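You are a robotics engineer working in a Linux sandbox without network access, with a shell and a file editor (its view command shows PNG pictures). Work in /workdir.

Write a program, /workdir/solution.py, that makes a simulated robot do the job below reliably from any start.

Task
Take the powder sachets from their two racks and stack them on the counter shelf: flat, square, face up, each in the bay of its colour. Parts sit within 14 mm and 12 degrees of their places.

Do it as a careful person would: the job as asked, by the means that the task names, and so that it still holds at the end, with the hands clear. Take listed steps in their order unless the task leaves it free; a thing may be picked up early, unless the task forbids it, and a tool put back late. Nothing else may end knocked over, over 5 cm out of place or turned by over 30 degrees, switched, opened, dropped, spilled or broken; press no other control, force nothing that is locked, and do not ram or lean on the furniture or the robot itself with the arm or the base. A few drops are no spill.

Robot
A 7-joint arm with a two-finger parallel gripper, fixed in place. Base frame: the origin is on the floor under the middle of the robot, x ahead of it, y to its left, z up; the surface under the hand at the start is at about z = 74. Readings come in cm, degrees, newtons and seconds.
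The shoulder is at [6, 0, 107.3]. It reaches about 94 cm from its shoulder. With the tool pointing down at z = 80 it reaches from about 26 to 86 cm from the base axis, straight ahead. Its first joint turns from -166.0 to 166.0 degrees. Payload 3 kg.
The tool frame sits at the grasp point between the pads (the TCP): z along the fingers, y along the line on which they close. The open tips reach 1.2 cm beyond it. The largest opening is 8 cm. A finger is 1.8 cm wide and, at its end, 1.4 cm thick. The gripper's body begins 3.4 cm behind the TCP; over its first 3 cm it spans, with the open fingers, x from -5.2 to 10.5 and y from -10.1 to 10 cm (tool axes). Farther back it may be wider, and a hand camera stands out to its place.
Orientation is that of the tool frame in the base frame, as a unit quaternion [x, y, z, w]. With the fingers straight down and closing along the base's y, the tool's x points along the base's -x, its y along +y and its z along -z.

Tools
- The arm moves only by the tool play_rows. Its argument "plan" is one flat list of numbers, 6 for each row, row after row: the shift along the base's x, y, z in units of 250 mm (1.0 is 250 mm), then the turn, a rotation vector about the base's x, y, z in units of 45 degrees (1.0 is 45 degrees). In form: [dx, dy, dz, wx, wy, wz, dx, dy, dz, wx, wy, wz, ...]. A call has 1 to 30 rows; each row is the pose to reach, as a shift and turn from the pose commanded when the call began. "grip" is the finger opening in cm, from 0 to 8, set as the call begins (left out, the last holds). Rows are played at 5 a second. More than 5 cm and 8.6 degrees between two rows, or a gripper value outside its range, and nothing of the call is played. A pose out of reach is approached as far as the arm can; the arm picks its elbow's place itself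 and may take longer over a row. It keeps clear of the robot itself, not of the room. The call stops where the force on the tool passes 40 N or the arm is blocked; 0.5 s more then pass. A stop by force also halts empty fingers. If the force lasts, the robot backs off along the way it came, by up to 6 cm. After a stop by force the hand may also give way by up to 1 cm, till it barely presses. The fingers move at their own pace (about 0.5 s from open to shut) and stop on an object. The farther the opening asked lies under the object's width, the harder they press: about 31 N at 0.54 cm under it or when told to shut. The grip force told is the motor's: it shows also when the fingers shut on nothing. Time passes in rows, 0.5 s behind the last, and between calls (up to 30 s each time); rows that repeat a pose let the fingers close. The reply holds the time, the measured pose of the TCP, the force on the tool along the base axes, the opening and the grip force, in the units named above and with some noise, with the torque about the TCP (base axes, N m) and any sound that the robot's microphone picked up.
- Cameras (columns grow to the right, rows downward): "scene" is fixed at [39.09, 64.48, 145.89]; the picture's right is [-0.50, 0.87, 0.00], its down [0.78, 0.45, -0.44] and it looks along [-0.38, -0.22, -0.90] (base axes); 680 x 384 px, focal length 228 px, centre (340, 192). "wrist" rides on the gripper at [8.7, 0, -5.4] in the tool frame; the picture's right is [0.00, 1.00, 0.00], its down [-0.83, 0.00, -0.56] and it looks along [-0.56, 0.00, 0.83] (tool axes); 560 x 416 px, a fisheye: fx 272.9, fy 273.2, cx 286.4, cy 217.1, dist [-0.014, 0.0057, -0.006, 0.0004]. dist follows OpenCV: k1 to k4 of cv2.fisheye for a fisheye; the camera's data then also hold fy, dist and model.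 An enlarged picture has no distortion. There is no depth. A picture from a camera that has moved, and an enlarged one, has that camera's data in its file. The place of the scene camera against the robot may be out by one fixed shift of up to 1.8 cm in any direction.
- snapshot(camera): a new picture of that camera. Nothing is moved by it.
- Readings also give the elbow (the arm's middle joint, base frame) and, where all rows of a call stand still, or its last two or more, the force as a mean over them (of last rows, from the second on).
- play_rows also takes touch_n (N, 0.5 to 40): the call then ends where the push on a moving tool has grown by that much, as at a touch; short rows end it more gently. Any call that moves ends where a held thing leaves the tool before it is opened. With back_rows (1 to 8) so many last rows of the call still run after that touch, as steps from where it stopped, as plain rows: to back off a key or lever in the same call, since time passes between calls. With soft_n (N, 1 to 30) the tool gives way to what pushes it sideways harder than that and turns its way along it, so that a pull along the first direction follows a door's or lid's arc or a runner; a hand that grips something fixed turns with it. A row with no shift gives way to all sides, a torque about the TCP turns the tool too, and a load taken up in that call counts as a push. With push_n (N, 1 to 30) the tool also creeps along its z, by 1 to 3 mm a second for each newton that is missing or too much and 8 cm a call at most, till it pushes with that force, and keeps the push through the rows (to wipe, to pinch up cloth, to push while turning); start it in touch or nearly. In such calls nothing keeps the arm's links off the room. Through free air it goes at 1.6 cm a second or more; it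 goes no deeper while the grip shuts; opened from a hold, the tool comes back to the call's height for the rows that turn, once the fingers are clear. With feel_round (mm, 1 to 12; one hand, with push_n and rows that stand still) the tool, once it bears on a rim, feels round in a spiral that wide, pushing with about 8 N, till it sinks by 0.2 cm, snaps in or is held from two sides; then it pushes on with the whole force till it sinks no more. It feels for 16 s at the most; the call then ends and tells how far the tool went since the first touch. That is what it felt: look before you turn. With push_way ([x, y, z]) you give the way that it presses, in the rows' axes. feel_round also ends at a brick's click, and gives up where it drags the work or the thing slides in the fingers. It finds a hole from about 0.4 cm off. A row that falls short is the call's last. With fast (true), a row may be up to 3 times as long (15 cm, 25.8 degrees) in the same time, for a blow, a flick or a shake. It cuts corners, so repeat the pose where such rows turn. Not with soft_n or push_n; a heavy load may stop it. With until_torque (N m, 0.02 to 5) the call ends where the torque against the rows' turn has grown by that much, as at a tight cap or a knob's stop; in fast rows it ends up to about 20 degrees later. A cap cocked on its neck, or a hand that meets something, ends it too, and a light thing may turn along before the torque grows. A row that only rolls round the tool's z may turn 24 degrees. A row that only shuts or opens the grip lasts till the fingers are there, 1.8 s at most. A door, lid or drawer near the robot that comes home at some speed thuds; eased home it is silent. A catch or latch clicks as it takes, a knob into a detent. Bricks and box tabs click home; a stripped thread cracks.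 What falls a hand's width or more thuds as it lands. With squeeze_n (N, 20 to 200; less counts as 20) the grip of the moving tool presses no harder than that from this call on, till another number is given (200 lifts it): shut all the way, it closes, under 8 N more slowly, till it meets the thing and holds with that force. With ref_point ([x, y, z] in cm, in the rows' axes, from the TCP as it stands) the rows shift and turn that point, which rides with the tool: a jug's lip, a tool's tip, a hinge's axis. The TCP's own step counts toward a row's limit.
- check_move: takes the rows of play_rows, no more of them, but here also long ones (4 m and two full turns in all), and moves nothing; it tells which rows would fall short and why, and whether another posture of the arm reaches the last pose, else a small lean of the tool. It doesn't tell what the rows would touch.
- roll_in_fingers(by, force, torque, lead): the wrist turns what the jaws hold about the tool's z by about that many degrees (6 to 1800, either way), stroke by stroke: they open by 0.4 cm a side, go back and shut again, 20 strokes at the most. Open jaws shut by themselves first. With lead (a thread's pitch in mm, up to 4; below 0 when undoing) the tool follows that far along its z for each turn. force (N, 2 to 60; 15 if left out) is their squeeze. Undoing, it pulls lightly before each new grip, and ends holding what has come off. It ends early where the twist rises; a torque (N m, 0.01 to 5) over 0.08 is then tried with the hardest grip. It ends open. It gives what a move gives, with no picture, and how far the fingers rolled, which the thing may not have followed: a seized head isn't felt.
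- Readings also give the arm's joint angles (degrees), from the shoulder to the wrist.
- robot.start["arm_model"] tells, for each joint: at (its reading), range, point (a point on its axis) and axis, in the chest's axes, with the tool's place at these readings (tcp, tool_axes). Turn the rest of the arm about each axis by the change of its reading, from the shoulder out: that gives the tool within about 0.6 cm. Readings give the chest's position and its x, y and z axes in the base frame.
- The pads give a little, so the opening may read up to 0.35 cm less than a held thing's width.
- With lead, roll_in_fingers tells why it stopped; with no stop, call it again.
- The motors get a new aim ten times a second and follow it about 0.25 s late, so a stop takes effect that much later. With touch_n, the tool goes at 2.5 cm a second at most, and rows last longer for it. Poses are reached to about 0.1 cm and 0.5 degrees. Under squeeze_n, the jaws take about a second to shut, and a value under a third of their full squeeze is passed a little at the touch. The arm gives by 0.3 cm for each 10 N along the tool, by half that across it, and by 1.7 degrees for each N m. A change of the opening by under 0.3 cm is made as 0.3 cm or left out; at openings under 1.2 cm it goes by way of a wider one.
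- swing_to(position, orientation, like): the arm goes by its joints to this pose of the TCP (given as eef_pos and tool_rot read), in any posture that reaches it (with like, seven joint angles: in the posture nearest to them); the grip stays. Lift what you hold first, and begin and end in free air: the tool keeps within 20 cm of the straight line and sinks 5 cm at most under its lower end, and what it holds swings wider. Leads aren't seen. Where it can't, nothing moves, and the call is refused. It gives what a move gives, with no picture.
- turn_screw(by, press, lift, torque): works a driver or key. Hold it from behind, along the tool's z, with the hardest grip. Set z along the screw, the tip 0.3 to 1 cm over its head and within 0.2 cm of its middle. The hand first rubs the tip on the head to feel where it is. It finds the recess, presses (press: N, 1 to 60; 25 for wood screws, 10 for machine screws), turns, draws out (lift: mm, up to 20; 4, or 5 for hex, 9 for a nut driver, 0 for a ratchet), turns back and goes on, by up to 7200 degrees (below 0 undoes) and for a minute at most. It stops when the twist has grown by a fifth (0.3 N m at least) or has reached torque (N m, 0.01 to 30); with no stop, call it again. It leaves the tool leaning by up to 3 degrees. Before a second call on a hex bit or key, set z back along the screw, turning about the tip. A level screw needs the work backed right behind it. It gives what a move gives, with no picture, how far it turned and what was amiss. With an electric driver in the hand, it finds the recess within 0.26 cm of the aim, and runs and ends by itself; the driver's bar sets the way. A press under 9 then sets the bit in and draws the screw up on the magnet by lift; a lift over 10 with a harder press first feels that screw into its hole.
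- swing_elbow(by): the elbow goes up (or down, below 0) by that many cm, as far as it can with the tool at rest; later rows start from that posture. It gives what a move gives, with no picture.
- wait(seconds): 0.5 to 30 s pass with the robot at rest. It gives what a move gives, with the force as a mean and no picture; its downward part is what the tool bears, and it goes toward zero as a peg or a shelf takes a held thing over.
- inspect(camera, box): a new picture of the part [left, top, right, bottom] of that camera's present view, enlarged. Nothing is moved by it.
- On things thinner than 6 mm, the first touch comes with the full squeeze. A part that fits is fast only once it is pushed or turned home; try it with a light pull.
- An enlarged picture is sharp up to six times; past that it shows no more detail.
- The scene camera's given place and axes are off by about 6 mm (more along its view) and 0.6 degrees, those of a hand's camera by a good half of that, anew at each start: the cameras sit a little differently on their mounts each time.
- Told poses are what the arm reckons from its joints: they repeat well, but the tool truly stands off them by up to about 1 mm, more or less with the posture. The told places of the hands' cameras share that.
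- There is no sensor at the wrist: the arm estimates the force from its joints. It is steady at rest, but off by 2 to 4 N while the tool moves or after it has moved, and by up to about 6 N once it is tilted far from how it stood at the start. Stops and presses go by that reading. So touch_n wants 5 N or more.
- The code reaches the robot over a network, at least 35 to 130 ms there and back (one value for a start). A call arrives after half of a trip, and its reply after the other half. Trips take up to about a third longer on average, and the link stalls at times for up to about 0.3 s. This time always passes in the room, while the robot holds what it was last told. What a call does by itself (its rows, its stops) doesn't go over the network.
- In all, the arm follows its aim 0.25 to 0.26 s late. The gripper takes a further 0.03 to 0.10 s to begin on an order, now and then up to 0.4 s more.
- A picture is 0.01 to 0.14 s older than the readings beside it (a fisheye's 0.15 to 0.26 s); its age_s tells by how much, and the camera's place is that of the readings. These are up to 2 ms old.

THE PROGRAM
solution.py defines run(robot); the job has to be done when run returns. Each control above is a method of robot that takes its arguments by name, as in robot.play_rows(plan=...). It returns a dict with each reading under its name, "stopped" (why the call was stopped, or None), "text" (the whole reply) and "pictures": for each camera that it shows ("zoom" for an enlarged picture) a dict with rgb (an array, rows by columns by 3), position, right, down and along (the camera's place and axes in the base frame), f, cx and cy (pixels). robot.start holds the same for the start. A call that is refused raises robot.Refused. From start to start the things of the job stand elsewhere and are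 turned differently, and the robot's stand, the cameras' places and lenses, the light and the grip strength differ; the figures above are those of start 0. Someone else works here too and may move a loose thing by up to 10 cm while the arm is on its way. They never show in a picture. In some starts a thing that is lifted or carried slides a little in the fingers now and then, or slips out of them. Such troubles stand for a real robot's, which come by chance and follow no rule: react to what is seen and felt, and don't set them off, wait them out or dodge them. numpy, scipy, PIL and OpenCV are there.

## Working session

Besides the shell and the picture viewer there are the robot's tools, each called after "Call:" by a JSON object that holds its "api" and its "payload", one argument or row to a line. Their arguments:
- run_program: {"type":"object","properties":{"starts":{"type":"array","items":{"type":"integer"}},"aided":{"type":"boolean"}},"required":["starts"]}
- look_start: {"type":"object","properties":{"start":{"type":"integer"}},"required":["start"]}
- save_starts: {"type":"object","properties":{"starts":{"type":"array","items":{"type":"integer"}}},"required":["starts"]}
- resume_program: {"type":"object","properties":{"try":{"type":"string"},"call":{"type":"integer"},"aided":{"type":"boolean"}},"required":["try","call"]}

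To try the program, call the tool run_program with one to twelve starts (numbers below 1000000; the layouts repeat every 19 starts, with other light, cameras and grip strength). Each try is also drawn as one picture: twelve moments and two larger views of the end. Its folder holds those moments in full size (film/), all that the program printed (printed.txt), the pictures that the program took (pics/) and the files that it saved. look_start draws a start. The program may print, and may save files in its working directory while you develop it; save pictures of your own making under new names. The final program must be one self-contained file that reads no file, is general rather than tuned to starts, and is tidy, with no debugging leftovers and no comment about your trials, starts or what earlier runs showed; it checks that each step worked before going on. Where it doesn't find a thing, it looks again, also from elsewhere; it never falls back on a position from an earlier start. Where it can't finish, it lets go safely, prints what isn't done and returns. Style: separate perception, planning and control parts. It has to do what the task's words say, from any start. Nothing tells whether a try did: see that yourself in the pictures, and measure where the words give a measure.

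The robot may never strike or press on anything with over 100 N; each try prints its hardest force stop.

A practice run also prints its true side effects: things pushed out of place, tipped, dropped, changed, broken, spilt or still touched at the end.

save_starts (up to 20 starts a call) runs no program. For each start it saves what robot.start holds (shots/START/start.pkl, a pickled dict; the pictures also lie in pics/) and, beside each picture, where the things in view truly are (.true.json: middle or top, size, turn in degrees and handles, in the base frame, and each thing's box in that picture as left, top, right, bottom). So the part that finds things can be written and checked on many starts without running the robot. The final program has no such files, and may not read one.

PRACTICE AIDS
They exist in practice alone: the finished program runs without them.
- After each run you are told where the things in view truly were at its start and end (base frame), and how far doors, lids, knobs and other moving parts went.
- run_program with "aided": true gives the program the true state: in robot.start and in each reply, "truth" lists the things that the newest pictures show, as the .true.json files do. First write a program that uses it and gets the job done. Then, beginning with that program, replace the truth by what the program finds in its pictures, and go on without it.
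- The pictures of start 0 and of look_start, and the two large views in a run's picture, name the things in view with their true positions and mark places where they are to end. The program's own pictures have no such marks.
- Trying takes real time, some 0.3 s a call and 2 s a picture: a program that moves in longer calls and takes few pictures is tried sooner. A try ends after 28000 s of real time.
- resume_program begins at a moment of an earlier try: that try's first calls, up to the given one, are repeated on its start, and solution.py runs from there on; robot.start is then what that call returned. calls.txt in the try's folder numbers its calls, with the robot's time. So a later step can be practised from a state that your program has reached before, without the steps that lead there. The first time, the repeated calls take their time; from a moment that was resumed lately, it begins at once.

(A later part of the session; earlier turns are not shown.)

```bash
cd /workdir; cat src/40_plan*
```

```text
# =============================================================================
# Planning
# =============================================================================

REACH = 78.5                    # from the shoulder's axis, with the fingers down and the elbow still bent
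NEAREST = 31.0                  # that the raised wrist comes to that axis
HOVER, SWING, PARK = 96.0, 99.5, 108.0          # heights of the tool: on straight ways, on swings, at the end
CARRY, ENTRY = 86.7, 88.4                       # of a carried sachet's lower edge: on its way, over its bay
LANE = 2.5                      # in the shelf's frame: where sachets are carried along it
SNUG_OPENING, PICK_OPENING, DRAG_OPENING, LAY_OPENING, WIDE_OPENING = 1.7, 2.3, 3.5, 4.2, 8.0
LEAN = 16.0                     # of a sachet as it is stood in its bay, to keep the fingers off the near divider
LOWEST = 83.6                   # of the leaning tool, to keep the palm off the far divider
FOOT, HEEL = 1.15, 0.85         # from the divider to the middle of its lower edge: as stood, and once let go
SHORT_FOOT = 4.3                # from the back wall, so that a short edge is stood clear of the stack's bevel
SKEW = 35.0                     # at which a short edge enters its bay, to have room on both sides
HEAVES = (0, 7, 12, 18)                         # by which a finger may steepen a leaning stray
RISES = (0, 15, 30, 45, 55, 62)                 # out of a stray's plane, at which the fingers may come to it


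def heading(degrees):
    return turn(UP, degrees)[:, 0]


def downward(point, yaw, tilt=0.0):
    """The tool at a point with its fingers down; its camera is on the side opposite to `yaw`."""
    return Frame(np.array(point, float), turn(UP, yaw) @ turn((0, 1, 0), tilt) @ np.diag([-1.0, 1.0, -1.0]))


def at_height(tool, height):
    return tool.shifted(UP * (height - tool.origin[2]))


def upright(frame):
    """The frame turned the shortest way till its z is vertical."""
    axis = np.cross(frame.axes[:, 2], UP * np.sign(frame.axes[2, 2]))
    return Frame(frame.origin, turn(axis / (np.linalg.norm(axis) + 1e-9), slope_of(frame)) @ frame.axes)


class Kinematics:
    """The arm's model, to choose postures with the elbow up."""

    def __init__(self, start):
        model = start["arm_model"]
        self.rest = np.array(model["at"], float)
        self.low, self.high = np.array(model["range"], float).T + [[6.0], [-6.0]]
        self.points = np.array(model["point"], float) + start["chest position"]
        self.axes = np.array(model["axis"], float)
        self.axes /= np.linalg.norm(self.axes, axis=1, keepdims=True)
        self.tool = Frame(np.array(model["tcp"], float) + start["chest position"], np.array(model["tool_axes"]).T)
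        self.shoulder = self.points[1] * (1, 1, 0)

    def forward(self, joints):
        """The tool's frame and the Jacobian (lengths in units of 30 cm) at these joint angles."""
        turns = Rotation.from_rotvec(self.axes * np.radians(joints - self.rest)[:, None]).as_matrix()
        link, points, axes = Frame(np.zeros(3), np.eye(3)), [], []
        for point, axis, rotation in zip(self.points, self.axes, turns):
            points.append(link.to_base(point))
            axes.append(link.axes @ axis)
            link = Frame(link.to_base(point - rotation @ point), link.axes @ rotation)
        tool = Frame(link.to_base(self.tool.origin), link.axes @ self.tool.axes)
        return tool, np.vstack([np.cross(axes, tool.origin - points).T / 30, np.transpose(axes)])

    def posture(self, goal):
        """Joint angles that put the tool at the goal, or None."""
        away = goal.origin - self.shoulder
        bearing = np.degrees(np.arctan2(away[1], away[0]))
        yaw = np.degrees(np.arctan2(-goal.axes[0, 1], goal.axes[1, 1]))
        middle = (self.low[6] + self.high[6]) / 2
        natural = np.array([bearing, 20, 0, 110, 0, 50, middle + wrap(bearing - yaw - middle)])
        joints = np.clip(natural, self.low, self.high)
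        for step in range(50):
            tool, jacobian = self.forward(joints)
            error = np.append((goal.origin - tool.origin) / 30, np.radians(tool.turn_to(goal)))
            free = np.ones(7, bool)
            for _ in range(2):
                part = jacobian * free
                inverse = part.T @ np.linalg.inv(part @ part.T + 1e-3 * np.eye(6))
                change = np.degrees(inverse @ error)
                if step < 20:
                    change += 0.3 * (np.eye(7) - inverse @ part) @ ((natural - joints) * free)
                free &= ~((joints <= self.low) & (change < 0) | (joints >= self.high) & (change > 0))
            joints = np.clip(joints + change * min(1, 20 / (np.abs(change).max() + 1e-9)), self.low, self.high)
        return joints if np.linalg.norm(error) < 0.005 else None

    def within_reach(self, tool):
        """The raised tool's frame, moved in toward the shoulder or out from it as far as needed."""
        away, wrist = (tool.to_base([(0, 0, 0), (0, 0, -WRIST)]) - self.shoulder) * (1, 1, 0)
        shift = min(0, REACH - np.linalg.norm(away)) + max(0, NEAREST - np.linalg.norm(wrist))
        return tool.shifted(shift * away / np.linalg.norm(away))

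    def overreach(self, rack, slot):
        """How far the rack has to slide along its row toward the robot for the slot to be in reach."""
        along, across, _ = Frame.on_table(rack.pose).to_local(self.shoulder)
        return rack.slot_x(slot) - along - np.sqrt(max(REACH ** 2 - across ** 2, 0))


def shelf_views(shelf):
    """Places from which to see the shelf: from its front first, then from its other sides."""
    frame, yaw = Frame.on_table(shelf.pose), shelf.pose[2]
    return [downward(frame.to_base((-3, 0, 104)), yaw, 8), downward(frame.to_base((0, 4, 102)), yaw - 90),
            downward(frame.to_base((0, -4, 102)), yaw + 90), downward(frame.to_base((0, 0, 97)), yaw + 180)]


def rack_views(shelf, side):
    """Places from which to see what stands beside the shelf."""
    frame, yaw = Frame.on_table(shelf.pose), shelf.pose[2]
    return [downward(frame.to_base((x, side * y, z)), yaw + 90 * side)
            for x, y, z in ((0, 28, 101), (-6, 24, 104), (4, 32, 104))]


def over_slot(rack, slot, height):
    """The tool over a slot, ready to pinch, with its camera on the side of the shelf."""
    return downward(Frame.on_table(rack.pose).to_base((rack.slot_x(slot), 0, height)), rack.pose[2] + 90 * rack.side)


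def over_bay(shelf, bay, height, yaw=0.0):
    return downward(Frame.on_table(shelf.pose).to_base((0, shelf.bay_y(bay), height)), shelf.pose[2] + yaw)


def views_round(spot, yaw):
    """Places from which to see a spot on or near the shelf from four sides."""
    return [at_height(downward(spot - 8 * heading(side), side), 103) for side in yaw + np.array([-90, 0, 90, 180])]


class Laying:
    """Places of the tool that stand a sachet by a wall of its bay and let it sink over, face up.

    Held by a long edge it stands by the divider where the stack leaves no gap, and in an empty bay by the one on
    the `side` that it comes from, so that its back leads; held by a short edge, by the back wall.
    `bay` has its y the way it sinks.
    """

    def __init__(self, shelf, bay, hold, side):
        if hold.span == WIDTH:
            yaw = 180 if (shelf.tops[bay][1] if shelf.counts[bay] else side) > 0 else 0
            self.wall, self.foot, self.skew = BAY_WIDE, FOOT + hold.doubt / 2, 0
        else:
            yaw, self.wall, self.foot, self.skew = 90, BAY_DEEP, SHORT_FOOT, SKEW
        above = over_bay(shelf, bay, 0, yaw + (180 if hold.face > 0 else 0))
        self.hold, self.upright, self.level = hold, above.axes, shelf.level(bay)
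        self.bay = Frame(above.to_base((-hold.offset, 0, 0)), turn(UP, shelf.pose[2] + yaw))

    def standing(self, lift=0.0):
        """The tool with the leaning sachet's lower edge `lift` above the stack; the higher, the wider of the wall."""
        sin, cos, reach = np.sin(np.radians(LEAN)), np.cos(np.radians(LEAN)), self.hold.span - self.hold.depth
        y = self.foot - self.wall + reach * sin + np.clip(0.2 * (lift - 0.5), 0, 0.6)
        z = max(self.level + THICK / 2 * sin + reach * cos + lift, LOWEST)
        skew = turn(UP, np.interp(lift, (0, 3.5), (0, self.skew)))
        return Frame(self.bay.to_base((0, y, z)), turn(self.bay.axes[:, 0], -LEAN) @ skew @ self.upright)

    def entry(self):
        return at_height(self.standing(WIDTH), ENTRY + self.hold.span - self.hold.depth)

    def propping(self, slope, opening):
        """The upright tool as one finger bears the sachet's top edge, as low as the palm may go."""
        span = self.hold.span - THICK
        pad = HEEL - self.wall + span * np.cos(np.radians(slope)) + THICK / 2
        tip = max(self.level + span * np.sin(np.radians(slope)), BACK_TOP + 0.4 - PALM - TIP)
        return Frame(self.bay.to_base((0, pad - opening / 2, tip + TIP)), self.upright)

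    def released(self):
        """The tool once its finger has left the sachet."""
        return self.propping(30, LAY_OPENING).shifted(0.5 * (self.bay.axes[:, 1] + UP))


def plan_carry(shelf, tool, entry):
    """The way to a bay, low over the rack and the row of bays: into the lane, then turning, then along it."""
    frame, turned = Frame.on_table(shelf.pose), upright(entry).axes
    (_, first, _), (_, last, height) = frame.to_local([tool.origin, entry.origin])
    inside = np.clip(first, -BAY_PITCH, BAY_PITCH)
    legs = ((first + np.clip(inside - first, -3, 3), tool.axes), (inside, turned), (last, turned))
    return [Frame(frame.to_base((LANE, y, height + CARRY - ENTRY)), axes) for y, axes in legs] + [entry]


def needs_nudge(pose):
    """Whether a sachet at this pose in its bay is askew, or too far toward the front, where no wall holds it."""
    return pose[0] < -0.75 or abs(wrap(2 * pose[2]) / 2) > 7


def on_its_stack(shelf, bay, stray):
    """Whether a stray lies face up on the bay's stack, a nudge at most from its place."""
    x, y, z = Frame.on_table(shelf.pose).to_local(stray.origin)
    placed = abs(x) < 2.8 and abs(y - shelf.bay_y(bay)) < 2.5 and abs(z - shelf.level(bay)) < 2.3
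    square = angle_of(abs(stray.axes[:, 0] @ heading(shelf.pose[2]))) < 15
    return placed and square and slope_of(stray) < 12 and stray.axes[2, 2] > 0


def settled(stray, relief):
    """A stray that is seen to lie nearly level on something, laid exactly so."""
    level = upright(stray)
    gap = np.percentile(relief.clearance(level.to_base(sachet_print()[0])), 15) - THICK / 2
    return level.shifted(-gap * UP) if slope_of(stray) < 9 and abs(gap) < 0.6 else stray


def in_slot(rack, stray, colour):
    """The empty slot into which a stray has dropped and how it stands there, or None."""
    frame = Frame.on_table(rack.pose)
    (x, y, z), facing = frame.to_local(stray.origin), frame.axes[:, 0] @ stray.axes[:, 2]
    slot = int(np.clip(np.rint(x / PITCH + (SLOTS - 1) / 2), 0, SLOTS - 1))
    sunk = abs(x - rack.slot_x(slot)) < 1.2 and abs(y) < 4.5 and z < RACK_TOP + 1.0 and abs(stray.axes[2, 0]) < 0.2
    if sunk and abs(facing) > 0.95 and not rack.slots[slot]:
        return slot, Sachet(colour, int(np.sign(facing)), y)
    return None


def finger_points(opening):
    """Points all over the room that the fingers take as they shut from this opening, in the tool frame."""
    points = grid(FINGER_HALF * np.arange(-1, 1.1, 0.5), np.linspace(-1, 1, 27), np.arange(-PALM, TIP + 0.1, 0.46))
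    x, share, z = points.reshape(-1, 3).T
    return np.c_[x, share * (opening / 2 + FINGER_THICK + 0.9 * (z < -0.7)), z]


def body_points():
    """Points all over the palm, the camera and the wrist, in the tool frame."""
    parts = [grid(np.linspace(-3.2, 3.2, 15), np.linspace(-10.1, 10.1, 43), (-PALM, -5, -7, -10)),
             grid(np.linspace(-5.2, 11.3, 35), np.linspace(-1.8, 1.8, 9), (-5.7, -8, -10.7)),
             grid(np.linspace(-6, 6, 9), np.linspace(-6, 6, 9), (-12, -18, -24, -30))]
    return np.vstack([part.reshape(-1, 3) for part in parts])


def backed_off(tool, distance=5.0):
    return tool.shifted(-distance * tool.axes[:, 2])


def way_in(place, kinematics):
    """How the fingers come to a place among the things: from above, and the last part along themselves."""
    return kinematics.within_reach(at_height(backed_off(place), SWING)), backed_off(place)


def has_room(places, points, relief):
    return all(relief.clearance(place.to_base(points)).min() > 0.2 for place in places)


def passable(places, points, relief, kinematics):
    """Whether the hand has room, and the arm postures, on the way in to the places and through them."""
    if not has_room(places, points, relief):
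        return False
    above, before = way_in(places[0], kinematics)
    lead_in = [*(above.toward(before, share) for share in (0, 0.4, 0.7, 0.85)),
               *(before.toward(places[0], share) for share in (0, 0.5, 0.75))]
    if not has_room(lead_in, points, relief):
        return False
    places = lead_in + places
    postures = np.array(list(takewhile(lambda posture: posture is not None, map(kinematics.posture, places))))
    return len(postures) == len(places) and np.abs(np.diff(postures, axis=0)).max() < 150


def plan_nudge(shelf, bay, layers, jut, relief, kinematics):
    """The opening, the tool before the front edges of a stack's top layers, and where it has pushed them home; or None.

    Spread fingers square a sachet too; they are shut and turned if the palm has to keep inside the bay.
    """
    forward, left, _ = turn(UP, shelf.pose[2]).T
    hands = (LAY_OPENING, FINGER_HALF, 0.0), (0.0, FINGER_THICK, np.copysign(90, shelf.bay_y(bay)))
    for layer, (opening, lead, yaw), lean in product(range(layers, 0, -1), hands, (0, 5, 10, 15)):
        over = over_bay(shelf, bay, max(shelf.level(bay) - layer * LAYER, LIP_TOP) + 0.4 + TIP, yaw)
        home = Frame(over.origin - (LENGTH / 2 + lead) * forward, turn(left, lean) @ over.axes)
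        before = home.shifted(-(jut + 1.5) * forward)
        if passable([before, home], body_points(), relief, kinematics):
            return opening, before, home
    return None


@dataclass
class Pinch:
    """A way to take up a stray by an edge; if the fingers shut on it at a slant, it turns into line as it is lifted."""
    hold: Hold
    place: Frame
    opening: float
    cost: float


def pinches(stray):
    """Ways to take a stray by one of its edges, whether there is room for them or not.

    The top edge of a leaning one may be met with a fingertip only: as the fingers shut, they heave it up between them.
    """
    normal = stray.axes[:, 2] * np.sign(stray.axes[2, 2])
    for (axis, span, edge), sign, heave, rise in product(((0, LENGTH, WIDTH), (1, WIDTH, LENGTH)), BOTH, HEAVES, RISES):
        out = sign * stray.axes[:, axis]
        along = np.cross(out, normal)
        inward, upper = -turn(along, heave + rise) @ out, turn(along, heave + rise) @ normal
        if inward[2] > -0.6 or upper[2] < -0.1 or heave and out[2] < 0.45:
            continue
        heaved = span * (turn(along, heave) @ out - out)
        offsets = np.linspace(-1, 1, 9) * (edge / 2 - 1.2)
        for depth, slack, side, offset in product((PINCH, 1.2, 0.3), (4.0, 2.5), BOTH, offsets):
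            slant = (depth + TIP) * np.tan(np.radians(rise))
            opening = slant + slack + 2 * heaved @ upper
            if opening > WIDE_OPENING + 1 or depth + TIP + heaved @ inward < (1.6 if rise > 40 else 0.5):
                continue
            axes = np.c_[side * np.cross(upper, inward), side * upper, inward]
            place = stray.origin + span / 2 * out + heaved - offset * axes[:, 0] + depth * inward + slant / 2 * upper
            hold = Hold(np.sign(stray.axes[:, 2] @ normal) * side, span, depth, offset, doubt=1.0)
            way_cost = (rise + 4 * heave) / 20 + 4 * (1 + inward[2]) + 5 / slack
            hold_cost = abs(offset) / 2 + 2 / (depth + 0.2) + span / 6
            yield Pinch(hold, Frame(place, axes), min(opening, WIDE_OPENING), way_cost + hold_cost)


def plan_pinch(stray, relief, kinematics, tried=()):
    """The surest way to take up a stray by an edge that stands free, apart from the places tried; or None."""
    body = body_points()
    for pinch in sorted(pinches(stray), key=lambda pinch: pinch.cost):
        fresh = all(np.linalg.norm(pinch.place.origin - place.origin) > 1.0 for place in tried)
        if fresh and passable([pinch.place], np.vstack([finger_points(pinch.opening), body]), relief, kinematics):
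            return pinch
    return None


def borne(stray, relief):
    """Whether a stray rests on something all round its middle."""
    points = stray.to_base(sachet_print()[0])
    props = np.float32(points[relief.clearance(points) < THICK / 2 + 0.6, :2])
    return len(props) > 2 and cv2.pointPolygonTest(cv2.convexHull(props), tuple(stray.origin[:2]), True) > 1.2


def overhangs(stray, relief):
    """Whether there is room for a finger under a part of a stray's rim."""
    points = sachet_print()[0]
    rim = points[(np.abs(points[:, :2]) > (LENGTH / 2 - 2, WIDTH / 2 - 2)).any(1)]
    return (relief.clearance(stray.to_base(rim)) > 3.3).sum() >= 16


def drags(stray, relief, yaw):
    """Frames to which a stray can be slid over what bears it, so that it overhangs; by rising effort, given too."""
    def headroom(frame):
        return np.percentile(relief.clearance(frame.to_base(sachet_print()[0])), 3)

    least = min(headroom(stray), THICK / 2) - 0.2
    moves = product(np.arange(1.5, 21.0, 1.5), np.arange(0, 360, 22.5), (0, -12, 12, -25, 25, -45, 45))
    for effort, distance, bearing, twist in sorted((move[0] + abs(move[2]) / 8, *move) for move in moves):
        goal = Frame(stray.origin + distance * heading(yaw + bearing), turn(UP, twist) @ stray.axes)
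        if abs(twist) < 5 * distance and overhangs(goal, relief) and borne(goal, relief):
            passed = [stray.toward(goal, share) for share in np.linspace(0, 1, int(distance) + 2)]
            if all(headroom(frame) > least for frame in passed):
                yield effort, goal


def drag_path(stray, goal, presses, relief, kinematics):
    """Places of the tool that take a stray to the goal by its top, with the first press that has room; or None."""
    hand = np.vstack([finger_points(DRAG_OPENING), body_points()])
    inward = np.diag([1.0, -1.0, -1.0]) if stray.axes[2, 2] > 0 else np.eye(3)
    passed = [stray.toward(goal, share) for share in (0, 0.5, 1)]
    for y, x, roll, facing in presses:
        axes = turn((1, 0, 0), roll) @ turn(UP, facing) @ inward
        press = np.array([x, y, 0]) - THICK / 2 * inward[:, 2] - TIP * axes[:, 2]
        path = [Frame(frame.to_base(press), frame.axes @ axes) for frame in passed]
        if passable(path, hand, relief, kinematics):
            return path
    return None


def plan_drag(stray, relief, kinematics, yaw):
    """Places of the tool that drag a flat stray by its top to where it can best be pinched; or None."""
    presses = list(product([0], (0, -1.8, 1.8, -2.5, 2.5), [0], (90, -90, 0, 180)))
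    best, least, enough = None, np.inf, np.inf
    for effort, goal in islice(drags(stray, relief, yaw), 60 if slope_of(stray) < 25 else 0):
        if effort > enough:
            break
        path = drag_path(stray, goal, presses, relief, kinematics)
        pinch = path and plan_pinch(goal, relief, kinematics)
        if pinch and pinch.cost + effort / 3 < least:
            best, least, enough = path, pinch.cost + effort / 3, min(enough, effort + 2.5)
    return best


def plan_pull(stray, relief, kinematics, shelf):
    """Places of the tool that press a stray flat that is shut in beside the shelf, and pull it out; or None."""
    (x, y, z), along = Frame.on_table(shelf.pose).to_local(stray.origin), stray.axes[:, 0] @ heading(shelf.pose[2])
    if abs(y) < 1.5 * BAY_PITCH or z > TABLE + 3.8 or abs(along) < 0.85 or x < -BAY_DEEP:
        return None
    flat = at_height(upright(stray), TABLE + THICK / 2)
    presses = list(product((0, 1, -1, 2, -2), -np.sign(along) * np.array([3.3, 1.5]), (0, 6, -6, 12, -12), (90, -90)))
    ways = product((x + 13, x / 2 + 6), (heading(shelf.pose[2]), np.sign(along) * flat.axes[:, 0]))
    paths = (drag_path(flat, flat.shifted(-way * toward), presses, relief, kinematics) for way, toward in ways)
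    return next(filter(None, paths), None)


class Scoop:
    """A way to take up a stray that lies low behind a bay's lip, where it can't be dragged out.

    It is dragged against the back wall.  Then one pad of the open tool goes down in front of it and raises it by
    friction; to keep up the pressure, the pad's way cuts into the wall's place, and the light shelf gives a little.
    """
    STEEPEST = 70.0

    def __init__(self, shelf, bay, stray, side):
        self.shelf, self.side, self.level = Frame.on_table(shelf.pose), side, shelf.level(bay)
        x, self.y, _ = self.shelf.to_local(stray.origin)
        twist = wrap(2 * np.degrees(np.arctan2(*(stray.axes[:, 0] @ self.shelf.axes)[1::-1]))) / 2
        slack = BAY_DEEP - LENGTH / 2 - x
        self.at_wall = slack < 0.3 and abs(twist) < 2.5
        self.backed = Frame(stray.origin + (slack + 0.4) * self.shelf.axes[:, 0], turn(UP, -twist) @ stray.axes)
        self.lean, tip, self.foot = (15.0, 0.05, -0.8) if shelf.counts[bay] else (10.0, 0.33, 0.2)
        self.first = self.pad(BAY_DEEP - LENGTH, tip, self.lean, 0.0)
        slopes = np.r_[0:16:2.5, 20:46:5]
        self.raising = [self.bearing(slope, THICK / 2 - tip) for slope in slopes] + [self.in_line()]
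        face = np.sign(stray.axes[2, 2] * self.raising[-1].axes[:, 1] @ self.shelf.axes[:, 0])
        self.hold = Hold(face, LENGTH, doubt=1.5)

    def pad(self, x, height, lean, depth, aside=WIDE_OPENING / 2):
        """The leaning tool with the near finger's pad at a point, `depth` from its tip."""
        leaning = self.shelf.axes @ turn((0, 1, 0), -lean)
        origin = self.shelf.to_base((x, self.y, self.level + height)) + leaning @ (aside, 0, TIP - depth)
        return Frame(origin, leaning @ downward(UP, 90 * self.side).axes)

    def bearing(self, slope, depth):
        """The tool as it bears the near edge; once the sachet is steep, that edge slides up the pad."""
        sin, cos = np.sin(np.radians(slope)), np.cos(np.radians(slope))
        x = BAY_DEEP + np.interp(slope, (0, 10, 45), (0.2, 0.75, 1.7)) - LENGTH * cos
        height = LENGTH * sin + max(THICK / 2 - BEVEL * sin, self.foot)
        lean = np.interp(slope, (7, 20), (self.lean, 90 - self.STEEPEST))
        return self.pad(x, height, lean, np.interp(slope, (38, 55), (depth, 2.5)))

    def in_line(self):
        return self.pad(BAY_DEEP + 1.0, self.foot, 90 - self.STEEPEST, PINCH + TIP - LENGTH, aside=0.0)


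def plan_scoop(stray, relief, kinematics, shelf):
    """The scoop for a stray that lies flat in a bay, and the drag that has to come first, if any; or None."""
    x, y, z = Frame.on_table(shelf.pose).to_local(stray.origin)
    bay = int(np.clip(np.rint(1 - y / BAY_PITCH), 0, BAYS - 1))
    along = stray.axes[:, 0] @ heading(shelf.pose[2])
    inside = abs(x) < 3 and abs(y - shelf.bay_y(bay)) < 2 and z < min(shelf.level(bay) + 1.5, WALL_TOP - 1)
    if not inside or abs(along) < 0.97 or slope_of(stray) > 9:
        return None
    for scoop in (Scoop(shelf, bay, stray, side) for side in BOTH):
        presses = product([0], [-3.3 * np.sign(along)], [0], (90, -90))
        path = None if scoop.at_wall else drag_path(stray, scoop.backed, presses, relief, kinematics)
        if (path or scoop.at_wall) and passable([scoop.first, *scoop.raising[::3]], body_points(), relief, kinematics):
            return scoop, path
    return None
```

```bash
cd /workdir; cat src/50_control* ; sed -n 1,260p src/60_job.py
```

```text
# =============================================================================
# Control
# =============================================================================

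class Setback(Exception):
    """A step did not work."""


class Lost(Exception):
    """A fallen sachet could not be brought onto its stack."""


class Arm:
    """Moves of the tool to frames in the base, and pictures of its camera."""

    def __init__(self, robot):
        self.robot, self.state = robot, robot.start
        self.kinematics = Kinematics(robot.start)
        self.mount = np.zeros(6)
        self.settled = False    # whether a picture, which is a little old, would show the tool where it is

    @property
    def tool(self):
        return Frame(np.array(self.state["eef_pos"], float), Rotation.from_quat(self.state["tool_rot"]).as_matrix())

    @property
    def gap(self):
        return self.state["finger_gap"]

    def holds(self):
        return 0.15 < self.gap < 1.25 * THICK and self.state["grip_force"] > 8

    def swing(self, goal):
        """Rise into free air and go to the goal; False if there is no way or the move was stopped."""
        posture = self.kinematics.posture(goal)
        if posture is None or not self.rise(HOVER - 1):
            return False
        try:
            self.state = self.robot.swing_to(position=goal.origin.tolist(), like=posture.tolist(),
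                                             orientation=Rotation.from_matrix(goal.axes).as_quat().tolist())
        except self.robot.Refused:
            return False
        self.settled = False
        return not self.state["stopped"]

    def move(self, *goals, step=3.0, spin=None, rest=0, **options):
        """Go straight through the goals at `step` cm and `spin` degrees a row, then rest; False if it fell short."""
        path, spin = [self.tool], spin or min(8.0, 4 * step)
        for goal in goals:
            last = path[-1]
            shift, angle = np.linalg.norm([goal.origin - last.origin, last.turn_to(goal)], axis=1)
            count = int(max(shift / step, angle / spin)) + 1
            path += [last.toward(goal, (k + 1) / count) for k in range(count)]
        path += [path[-1]] * rest
        for first in range(0, len(path) - 1, 30):
            begin = path[first]
            rows = [np.append((frame.origin - begin.origin) / 25, begin.turn_to(frame) / 45)
                    for frame in path[first + 1:first + 31]]
            try:
                self.state = self.robot.play_rows(plan=np.concatenate(rows).tolist(), **options)
            except self.robot.Refused:
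                return False
            self.settled = rest > 0 and not self.state["stopped"]
            if self.state["stopped"]:
                return False
        return np.linalg.norm(self.tool.origin - path[-1].origin) < 0.5

    def carry(self, first, turned, *onward):
        """Go through these places; from the first to the second, turn the way that the wrist's range allows."""
        posture = self.kinematics.posture(turned)
        if posture is None:
            return False
        midway = self.kinematics.forward((posture + self.state["joint angles"]) / 2)[0]
        halfway = first.toward(turned, 0.5)
        if halfway.axes[:, 0] @ midway.axes[:, 0] < 0:
            halfway = Frame(halfway.origin, turn(UP, 180) @ halfway.axes)
        return self.move(first, halfway, turned, *onward, step=5.0, spin=20.0, rest=1, fast=True)

    def rise(self, height, step=3.0):
        low = self.tool.origin[2] < height - 0.3
        return not low or self.move(self.kinematics.within_reach(at_height(self.tool, height)), step=step)

    def grip(self, opening, **options):
        self.move(rest=4, grip=opening, **options)

    def look(self):
        if not self.settled:
            self.move(rest=1)
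        picture = self.robot.snapshot(camera="wrist")["pictures"]["wrist"]
        return View(picture, self.tool, hand_solids(self.gap, self.holds()), self.mount)

    def views_from(self, places):
        """A view from each of the places that the arm gets to, or from as near as it reaches."""
        for place in places:
            if self.swing(self.kinematics.within_reach(place)):
                yield self.look()


# =============================================================================
# The job
# =============================================================================

ATTEMPTS = 6        # at each step
NUDGES = 2          # at a sachet that is out of its place
RESCUES = 12        # looks for a fallen sachet
ROUNDS = 2          # through all the sachets
SHOVE = 3.5         # of the shelf, at which a rescue is given up


class Survey:
    """Takes the camera round, and keeps the poses and contents of the shelf and the racks."""

    def __init__(self, arm):
        self.arm, self.shelf, self.racks = arm, None, []
        self.counter = None     # the shelf's pose when first seen, from which the counter's edge is reckoned

    def others(self, thing):
        return [other for other in (self.shelf, *self.racks) if other is not thing]

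    def find_shelf(self):
        """Find the shelf, read its labels and calibrate the camera on it."""
        shoulder = self.arm.kinematics.shoulder
        for height in (108, 115):
            for bearing in (25, 0, 50, -25, -50):
                for view in self.arm.views_from([downward(shoulder + 38 * heading(bearing) + height * UP, bearing)]):
                    ahead = Shelf(np.append((shoulder + 55 * heading(bearing))[:2], bearing))
                    support, pose = search(view, ahead, (), 35.0, 60.0)
                    if support > 0.25 and self.examine(Shelf(pose)):
                        return
        raise Setback("the shelf was not found")

    def examine(self, shelf):
        views = list(self.arm.views_from(shelf_views(shelf)))
        if len(views) < 3:
            return False
        shelf.pose = search(views[0], shelf, (), 12.0, 20.0)[1]
        mount, support = calibrate(views, shelf)
        shelf.colours = read_bays(views[0], shelf)
        if support < SURE or not shelf.colours:
            return False
        self.shelf, self.counter, self.arm.mount = shelf, shelf.pose, mount
        return True

    def find_rack(self, side):
        """Find the rack on one side of the shelf, and read it."""
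        beside = np.append(Frame.on_table(self.shelf.pose).to_base((2, side * 33, 0))[:2], self.shelf.pose[2])
        rack = Rack(beside, side)
        for radius in (14.0, 24.0):
            for view in self.arm.views_from(rack_views(self.shelf, side)):
                support, pose = search(view, rack, self.others(rack), radius, 35.0)
                if support > SURE:
                    rack.pose = pose
                    self.racks.append(rack)
                    return self.read_rack(rack, [read_slots(view, rack)])
        raise Setback(f"{rack} was not found")

    def row_views(self, rack, slots):
        """Views of the rack from over these slots, or from over the last place of its row that is in reach."""
        for slot in slots:
            slot -= max(self.arm.kinematics.overreach(rack, slot), 0) / PITCH
            for view in self.arm.views_from([over_slot(rack, slot, HOVER)]):
                if self.update(view, rack):
                    yield view

    def read_rack(self, rack, readings):
        """Add readings from along the rack's row until each unread slot's colour and facing are plain."""
        for view in self.row_views(rack, (0.5, 5.5, 2.5, 7, 4, 1.5)):
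            readings.append(read_slots(view, rack))
            if len(readings) > 2:
                rack.slots = [new if old is UNREAD else old for old, new in zip(rack.slots, judge_slots(readings))]
            if UNREAD not in rack.slots:
                return

    def recount(self, rack):
        """Look into the slots again, for sachets that are gone from theirs or have dropped into another."""
        for view in self.row_views(rack, (7, 4, 1)):
            under = Frame.on_table(rack.pose).to_local(view.tool.origin)[0]
            for slot, sachet in enumerate(rack.slots):
                if abs(rack.slot_x(slot) - under) < 1.15 * PITCH:
                    rack.slots[slot] = (sachet or UNREAD) if slot_filled(view, rack, slot) else None
        if UNREAD in rack.slots:
            self.read_rack(rack, [])

    def update(self, view, thing):
        pose = track(view, thing, self.others(thing))
        if pose is not None:
            thing.pose = pose
        return pose is not None

    def confirm(self, thing):
        """A view from here, once the thing is seen, if need be from elsewhere, to stand where it stood."""
        arm, before = self.arm, thing.pose
        lookouts = shelf_views(thing)[:3] if thing is self.shelf else rack_views(self.shelf, thing.side)
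        near = arm.look()
        view = next((view for view in chain([near], arm.views_from(lookouts)) if self.update(view, thing)), None)
        if view is None or apart(before, thing.pose):
            raise Setback(f"{thing} was not {'where expected' if view else 'to be seen'}")
        if view is not near and not (arm.swing(near.tool.shifted(4 * UP)) and arm.move(near.tool)):
            raise Setback(f"the hand did not get back to {thing}")
        return near

    def approach(self, thing, place):
        if not self.arm.swing(place):
            raise Setback(f"the hand did not get to {thing}")
        return self.confirm(thing)

    def things(self):
        return [self.shelf, *self.racks, *Beyond.all_round(self.shelf, self.racks)]

    def relief_round(self, spot):
        relief = Relief.from_above(spot, self.things())
        relief.drop_off(self.counter)
        return relief

    def find_stray(self, colour, spot):
        """The score and frame of a sachet of that colour that may lie about near the spot; closes in on it."""
        maps, solid = [], [replace(self.shelf, margin=-1.1), *self.racks]
        for closer in range(3):
            views = self.arm.views_from(views_round(spot, self.shelf.pose[2] + 45 * (closer % 2)))
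            maps += [HueMap(view, self.things(), colour) for view in views]
            if len(maps) < 2:
                return 0.0, None
            score, stray = fit_stray(maps, Relief.from_above(spot, solid))
            if score < FAINT or np.hypot(*(stray.origin - spot)[:2]) < 7 and (closer or score > PLAIN):
                break
            spot = stray.origin
        return score, stray

    def seek(self, bay, spot):
        """The frame of the sachet that is missing from a bay: near the spot, or else anywhere round the shelf."""
        best, found = WEAK, None
        for spot in (spot, *Frame.on_table(self.shelf.pose).to_base([(2, 27, 0), (2, -27, 0), (-6, 0, 0)])):
            score, stray = self.find_stray(self.shelf.colours[bay], spot)
            if score > best and not on_its_stack(self.shelf, bay, stray):
                best, found = score, stray
            if best > LIKELY:
                break
        if found is None:
            raise Lost("it fell and was not found again")
        return found

    def stack_grown(self, bay):
        """Whether one more sachet than counted lies on a stack; notes how the top one lies."""
        places = [over_bay(self.shelf, bay, SWING + 2, yaw) for yaw in (0, 180)]
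        views = [view for view in self.arm.views_from(places) if self.update(view, self.shelf)]
        if len(views) < 2:
            return False
        score, pose = match_band(views, self.shelf, bay, self.shelf.level(bay) - LAYER)
        if score > 0.45:
            self.shelf.tops[bay] = pose
        return stack_grown(views, self.shelf, bay)


class Job:
    """Moves the sachets one by one, and notes what it could not do."""

    def __init__(self, robot):
        self.arm = Arm(robot)
        self.survey = Survey(self.arm)
        self.setbacks = {}      # the last one of each task that is still open
        self.closed = set()     # bays on which nothing more may be laid
        self.lost = []          # of each fallen sachet that was left lying: its bay, and the tool's place over it

    @property
    def shelf(self):
        return self.survey.shelf

    def attempt(self, step, recover, *arguments):
        """Repeat a step until it works, recovering after each setback."""
        for left in reversed(range(ATTEMPTS)):
            try:
                return step(*arguments)
            except Setback:
                recover()
                if not left:
                    raise

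    def let_go(self):
        """Open the fingers, if they are shut, and take them straight up."""
        if self.arm.gap < PICK_OPENING - 0.3:
            self.arm.grip(PICK_OPENING)
        self.arm.rise(HOVER, step=1.5)

    def lift_clear(self):
        """Take the held sachet back up to where it can be carried."""
        self.arm.rise(HOVER, step=1.5)

    def reach_down(self, place, opening):
        """Bring the fingers to a place among the things; False if they touched something on the last part."""
        above, before = way_in(place, self.arm.kinematics)
        if not self.arm.swing(above) or not self.arm.move(before, step=0.5, touch_n=10, grip=opening):
            raise Setback("the hand did not get to it")
        return self.arm.move(place, step=0.3, touch_n=6)

    # ---- at the racks

    def pinch(self, rack, slot):
        """Shut the fingers on the top edge of the sachet in a slot."""
        arm = self.arm
        view = self.survey.approach(rack, over_slot(rack, slot, HOVER))
        if not slot_filled(view, rack, slot):
            raise Setback("its slot is empty")
        arm.move(over_slot(rack, slot, SACHET_TOP + 6), grip=PICK_OPENING)
        if not arm.move(over_slot(rack, slot, SACHET_TOP - 0.8), step=0.5, touch_n=8):
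            raise Setback("the fingers met something on their way down")
        # Their thick roots pass between the neighbours only once the fingers are nearly shut.
        arm.move(arm.tool, arm.tool, over_slot(rack, slot, SACHET_TOP - PINCH), step=0.25, touch_n=8, grip=SNUG_OPENING)
        arm.grip(0)
        if not arm.holds() or not pinched_right(arm.look(), rack.slots[slot].colour):
            raise Setback("the fingers missed it")

    def slide(self, rack, distance):
        """Draw the rack in along its row by the pinched sachet, or push it back."""
        before, row = self.arm.tool, heading(rack.pose[2])
        slid = self.arm.move(before.shifted(-distance * row), step=0.5, touch_n=15)
        drawn = (before.origin - self.arm.tool.origin) @ row
        rack.pose, rack.drawn = rack.pose - drawn * row, rack.drawn + drawn
        if not slid:
            raise Setback(f"{rack} did not slide")

    def take(self, rack, slot):
        """Lift a sachet out; gives the hold on it, or None if it slipped and did not fall back into its slot.

        A rack is drawn in while some of its sachets are out of reach, and pushed back once none are.
        """
        arm, filled = self.arm, rack.known()
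        if arm.kinematics.overreach(rack, slot) > 0.5:
            self.pinch(rack, filled[0])
            self.slide(rack, arm.kinematics.overreach(rack, filled[-1]))
            self.let_go()
        self.pinch(rack, slot)
        room = -arm.kinematics.overreach(rack, filled[-1])
        if rack.drawn > 0.5 and (room > rack.drawn or len(filled) == 1):
            self.slide(rack, -min(rack.drawn, room))
        lifted = arm.rise(CARRY + WIDTH - PINCH, step=1.5) and arm.holds()
        if not lifted:
            self.let_go()
            if slot_filled(self.survey.approach(rack, over_slot(rack, slot, HOVER)), rack, slot):
                raise Setback("it slipped back into its slot")
        sachet, rack.slots[slot] = rack.slots[slot], None
        row, across, _ = turn(UP, rack.pose[2]).T @ arm.tool.axes
        return Hold(np.sign(sachet.facing * row[1]), offset=sachet.shift * across[0]) if lifted else None

    def return_rack(self, rack):
        """Push back a rack that is still drawn in."""
        known = rack.known()
        if not known:
            raise Setback("it holds no sachet to push it by")
        self.pinch(rack, known[0])
        self.slide(rack, -min(rack.drawn, -self.arm.kinematics.overreach(rack, known[0])))
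        self.let_go()

    # ---- at the shelf

    def stand(self, bay, hold):
        """Set the held sachet on its lower edge on the stack; gives the plan to go on with, or None if it fell."""
        arm, shelf = self.arm, self.shelf
        side = Frame.on_table(shelf.pose).to_local(arm.tool.origin)[1] - shelf.bay_y(bay)
```

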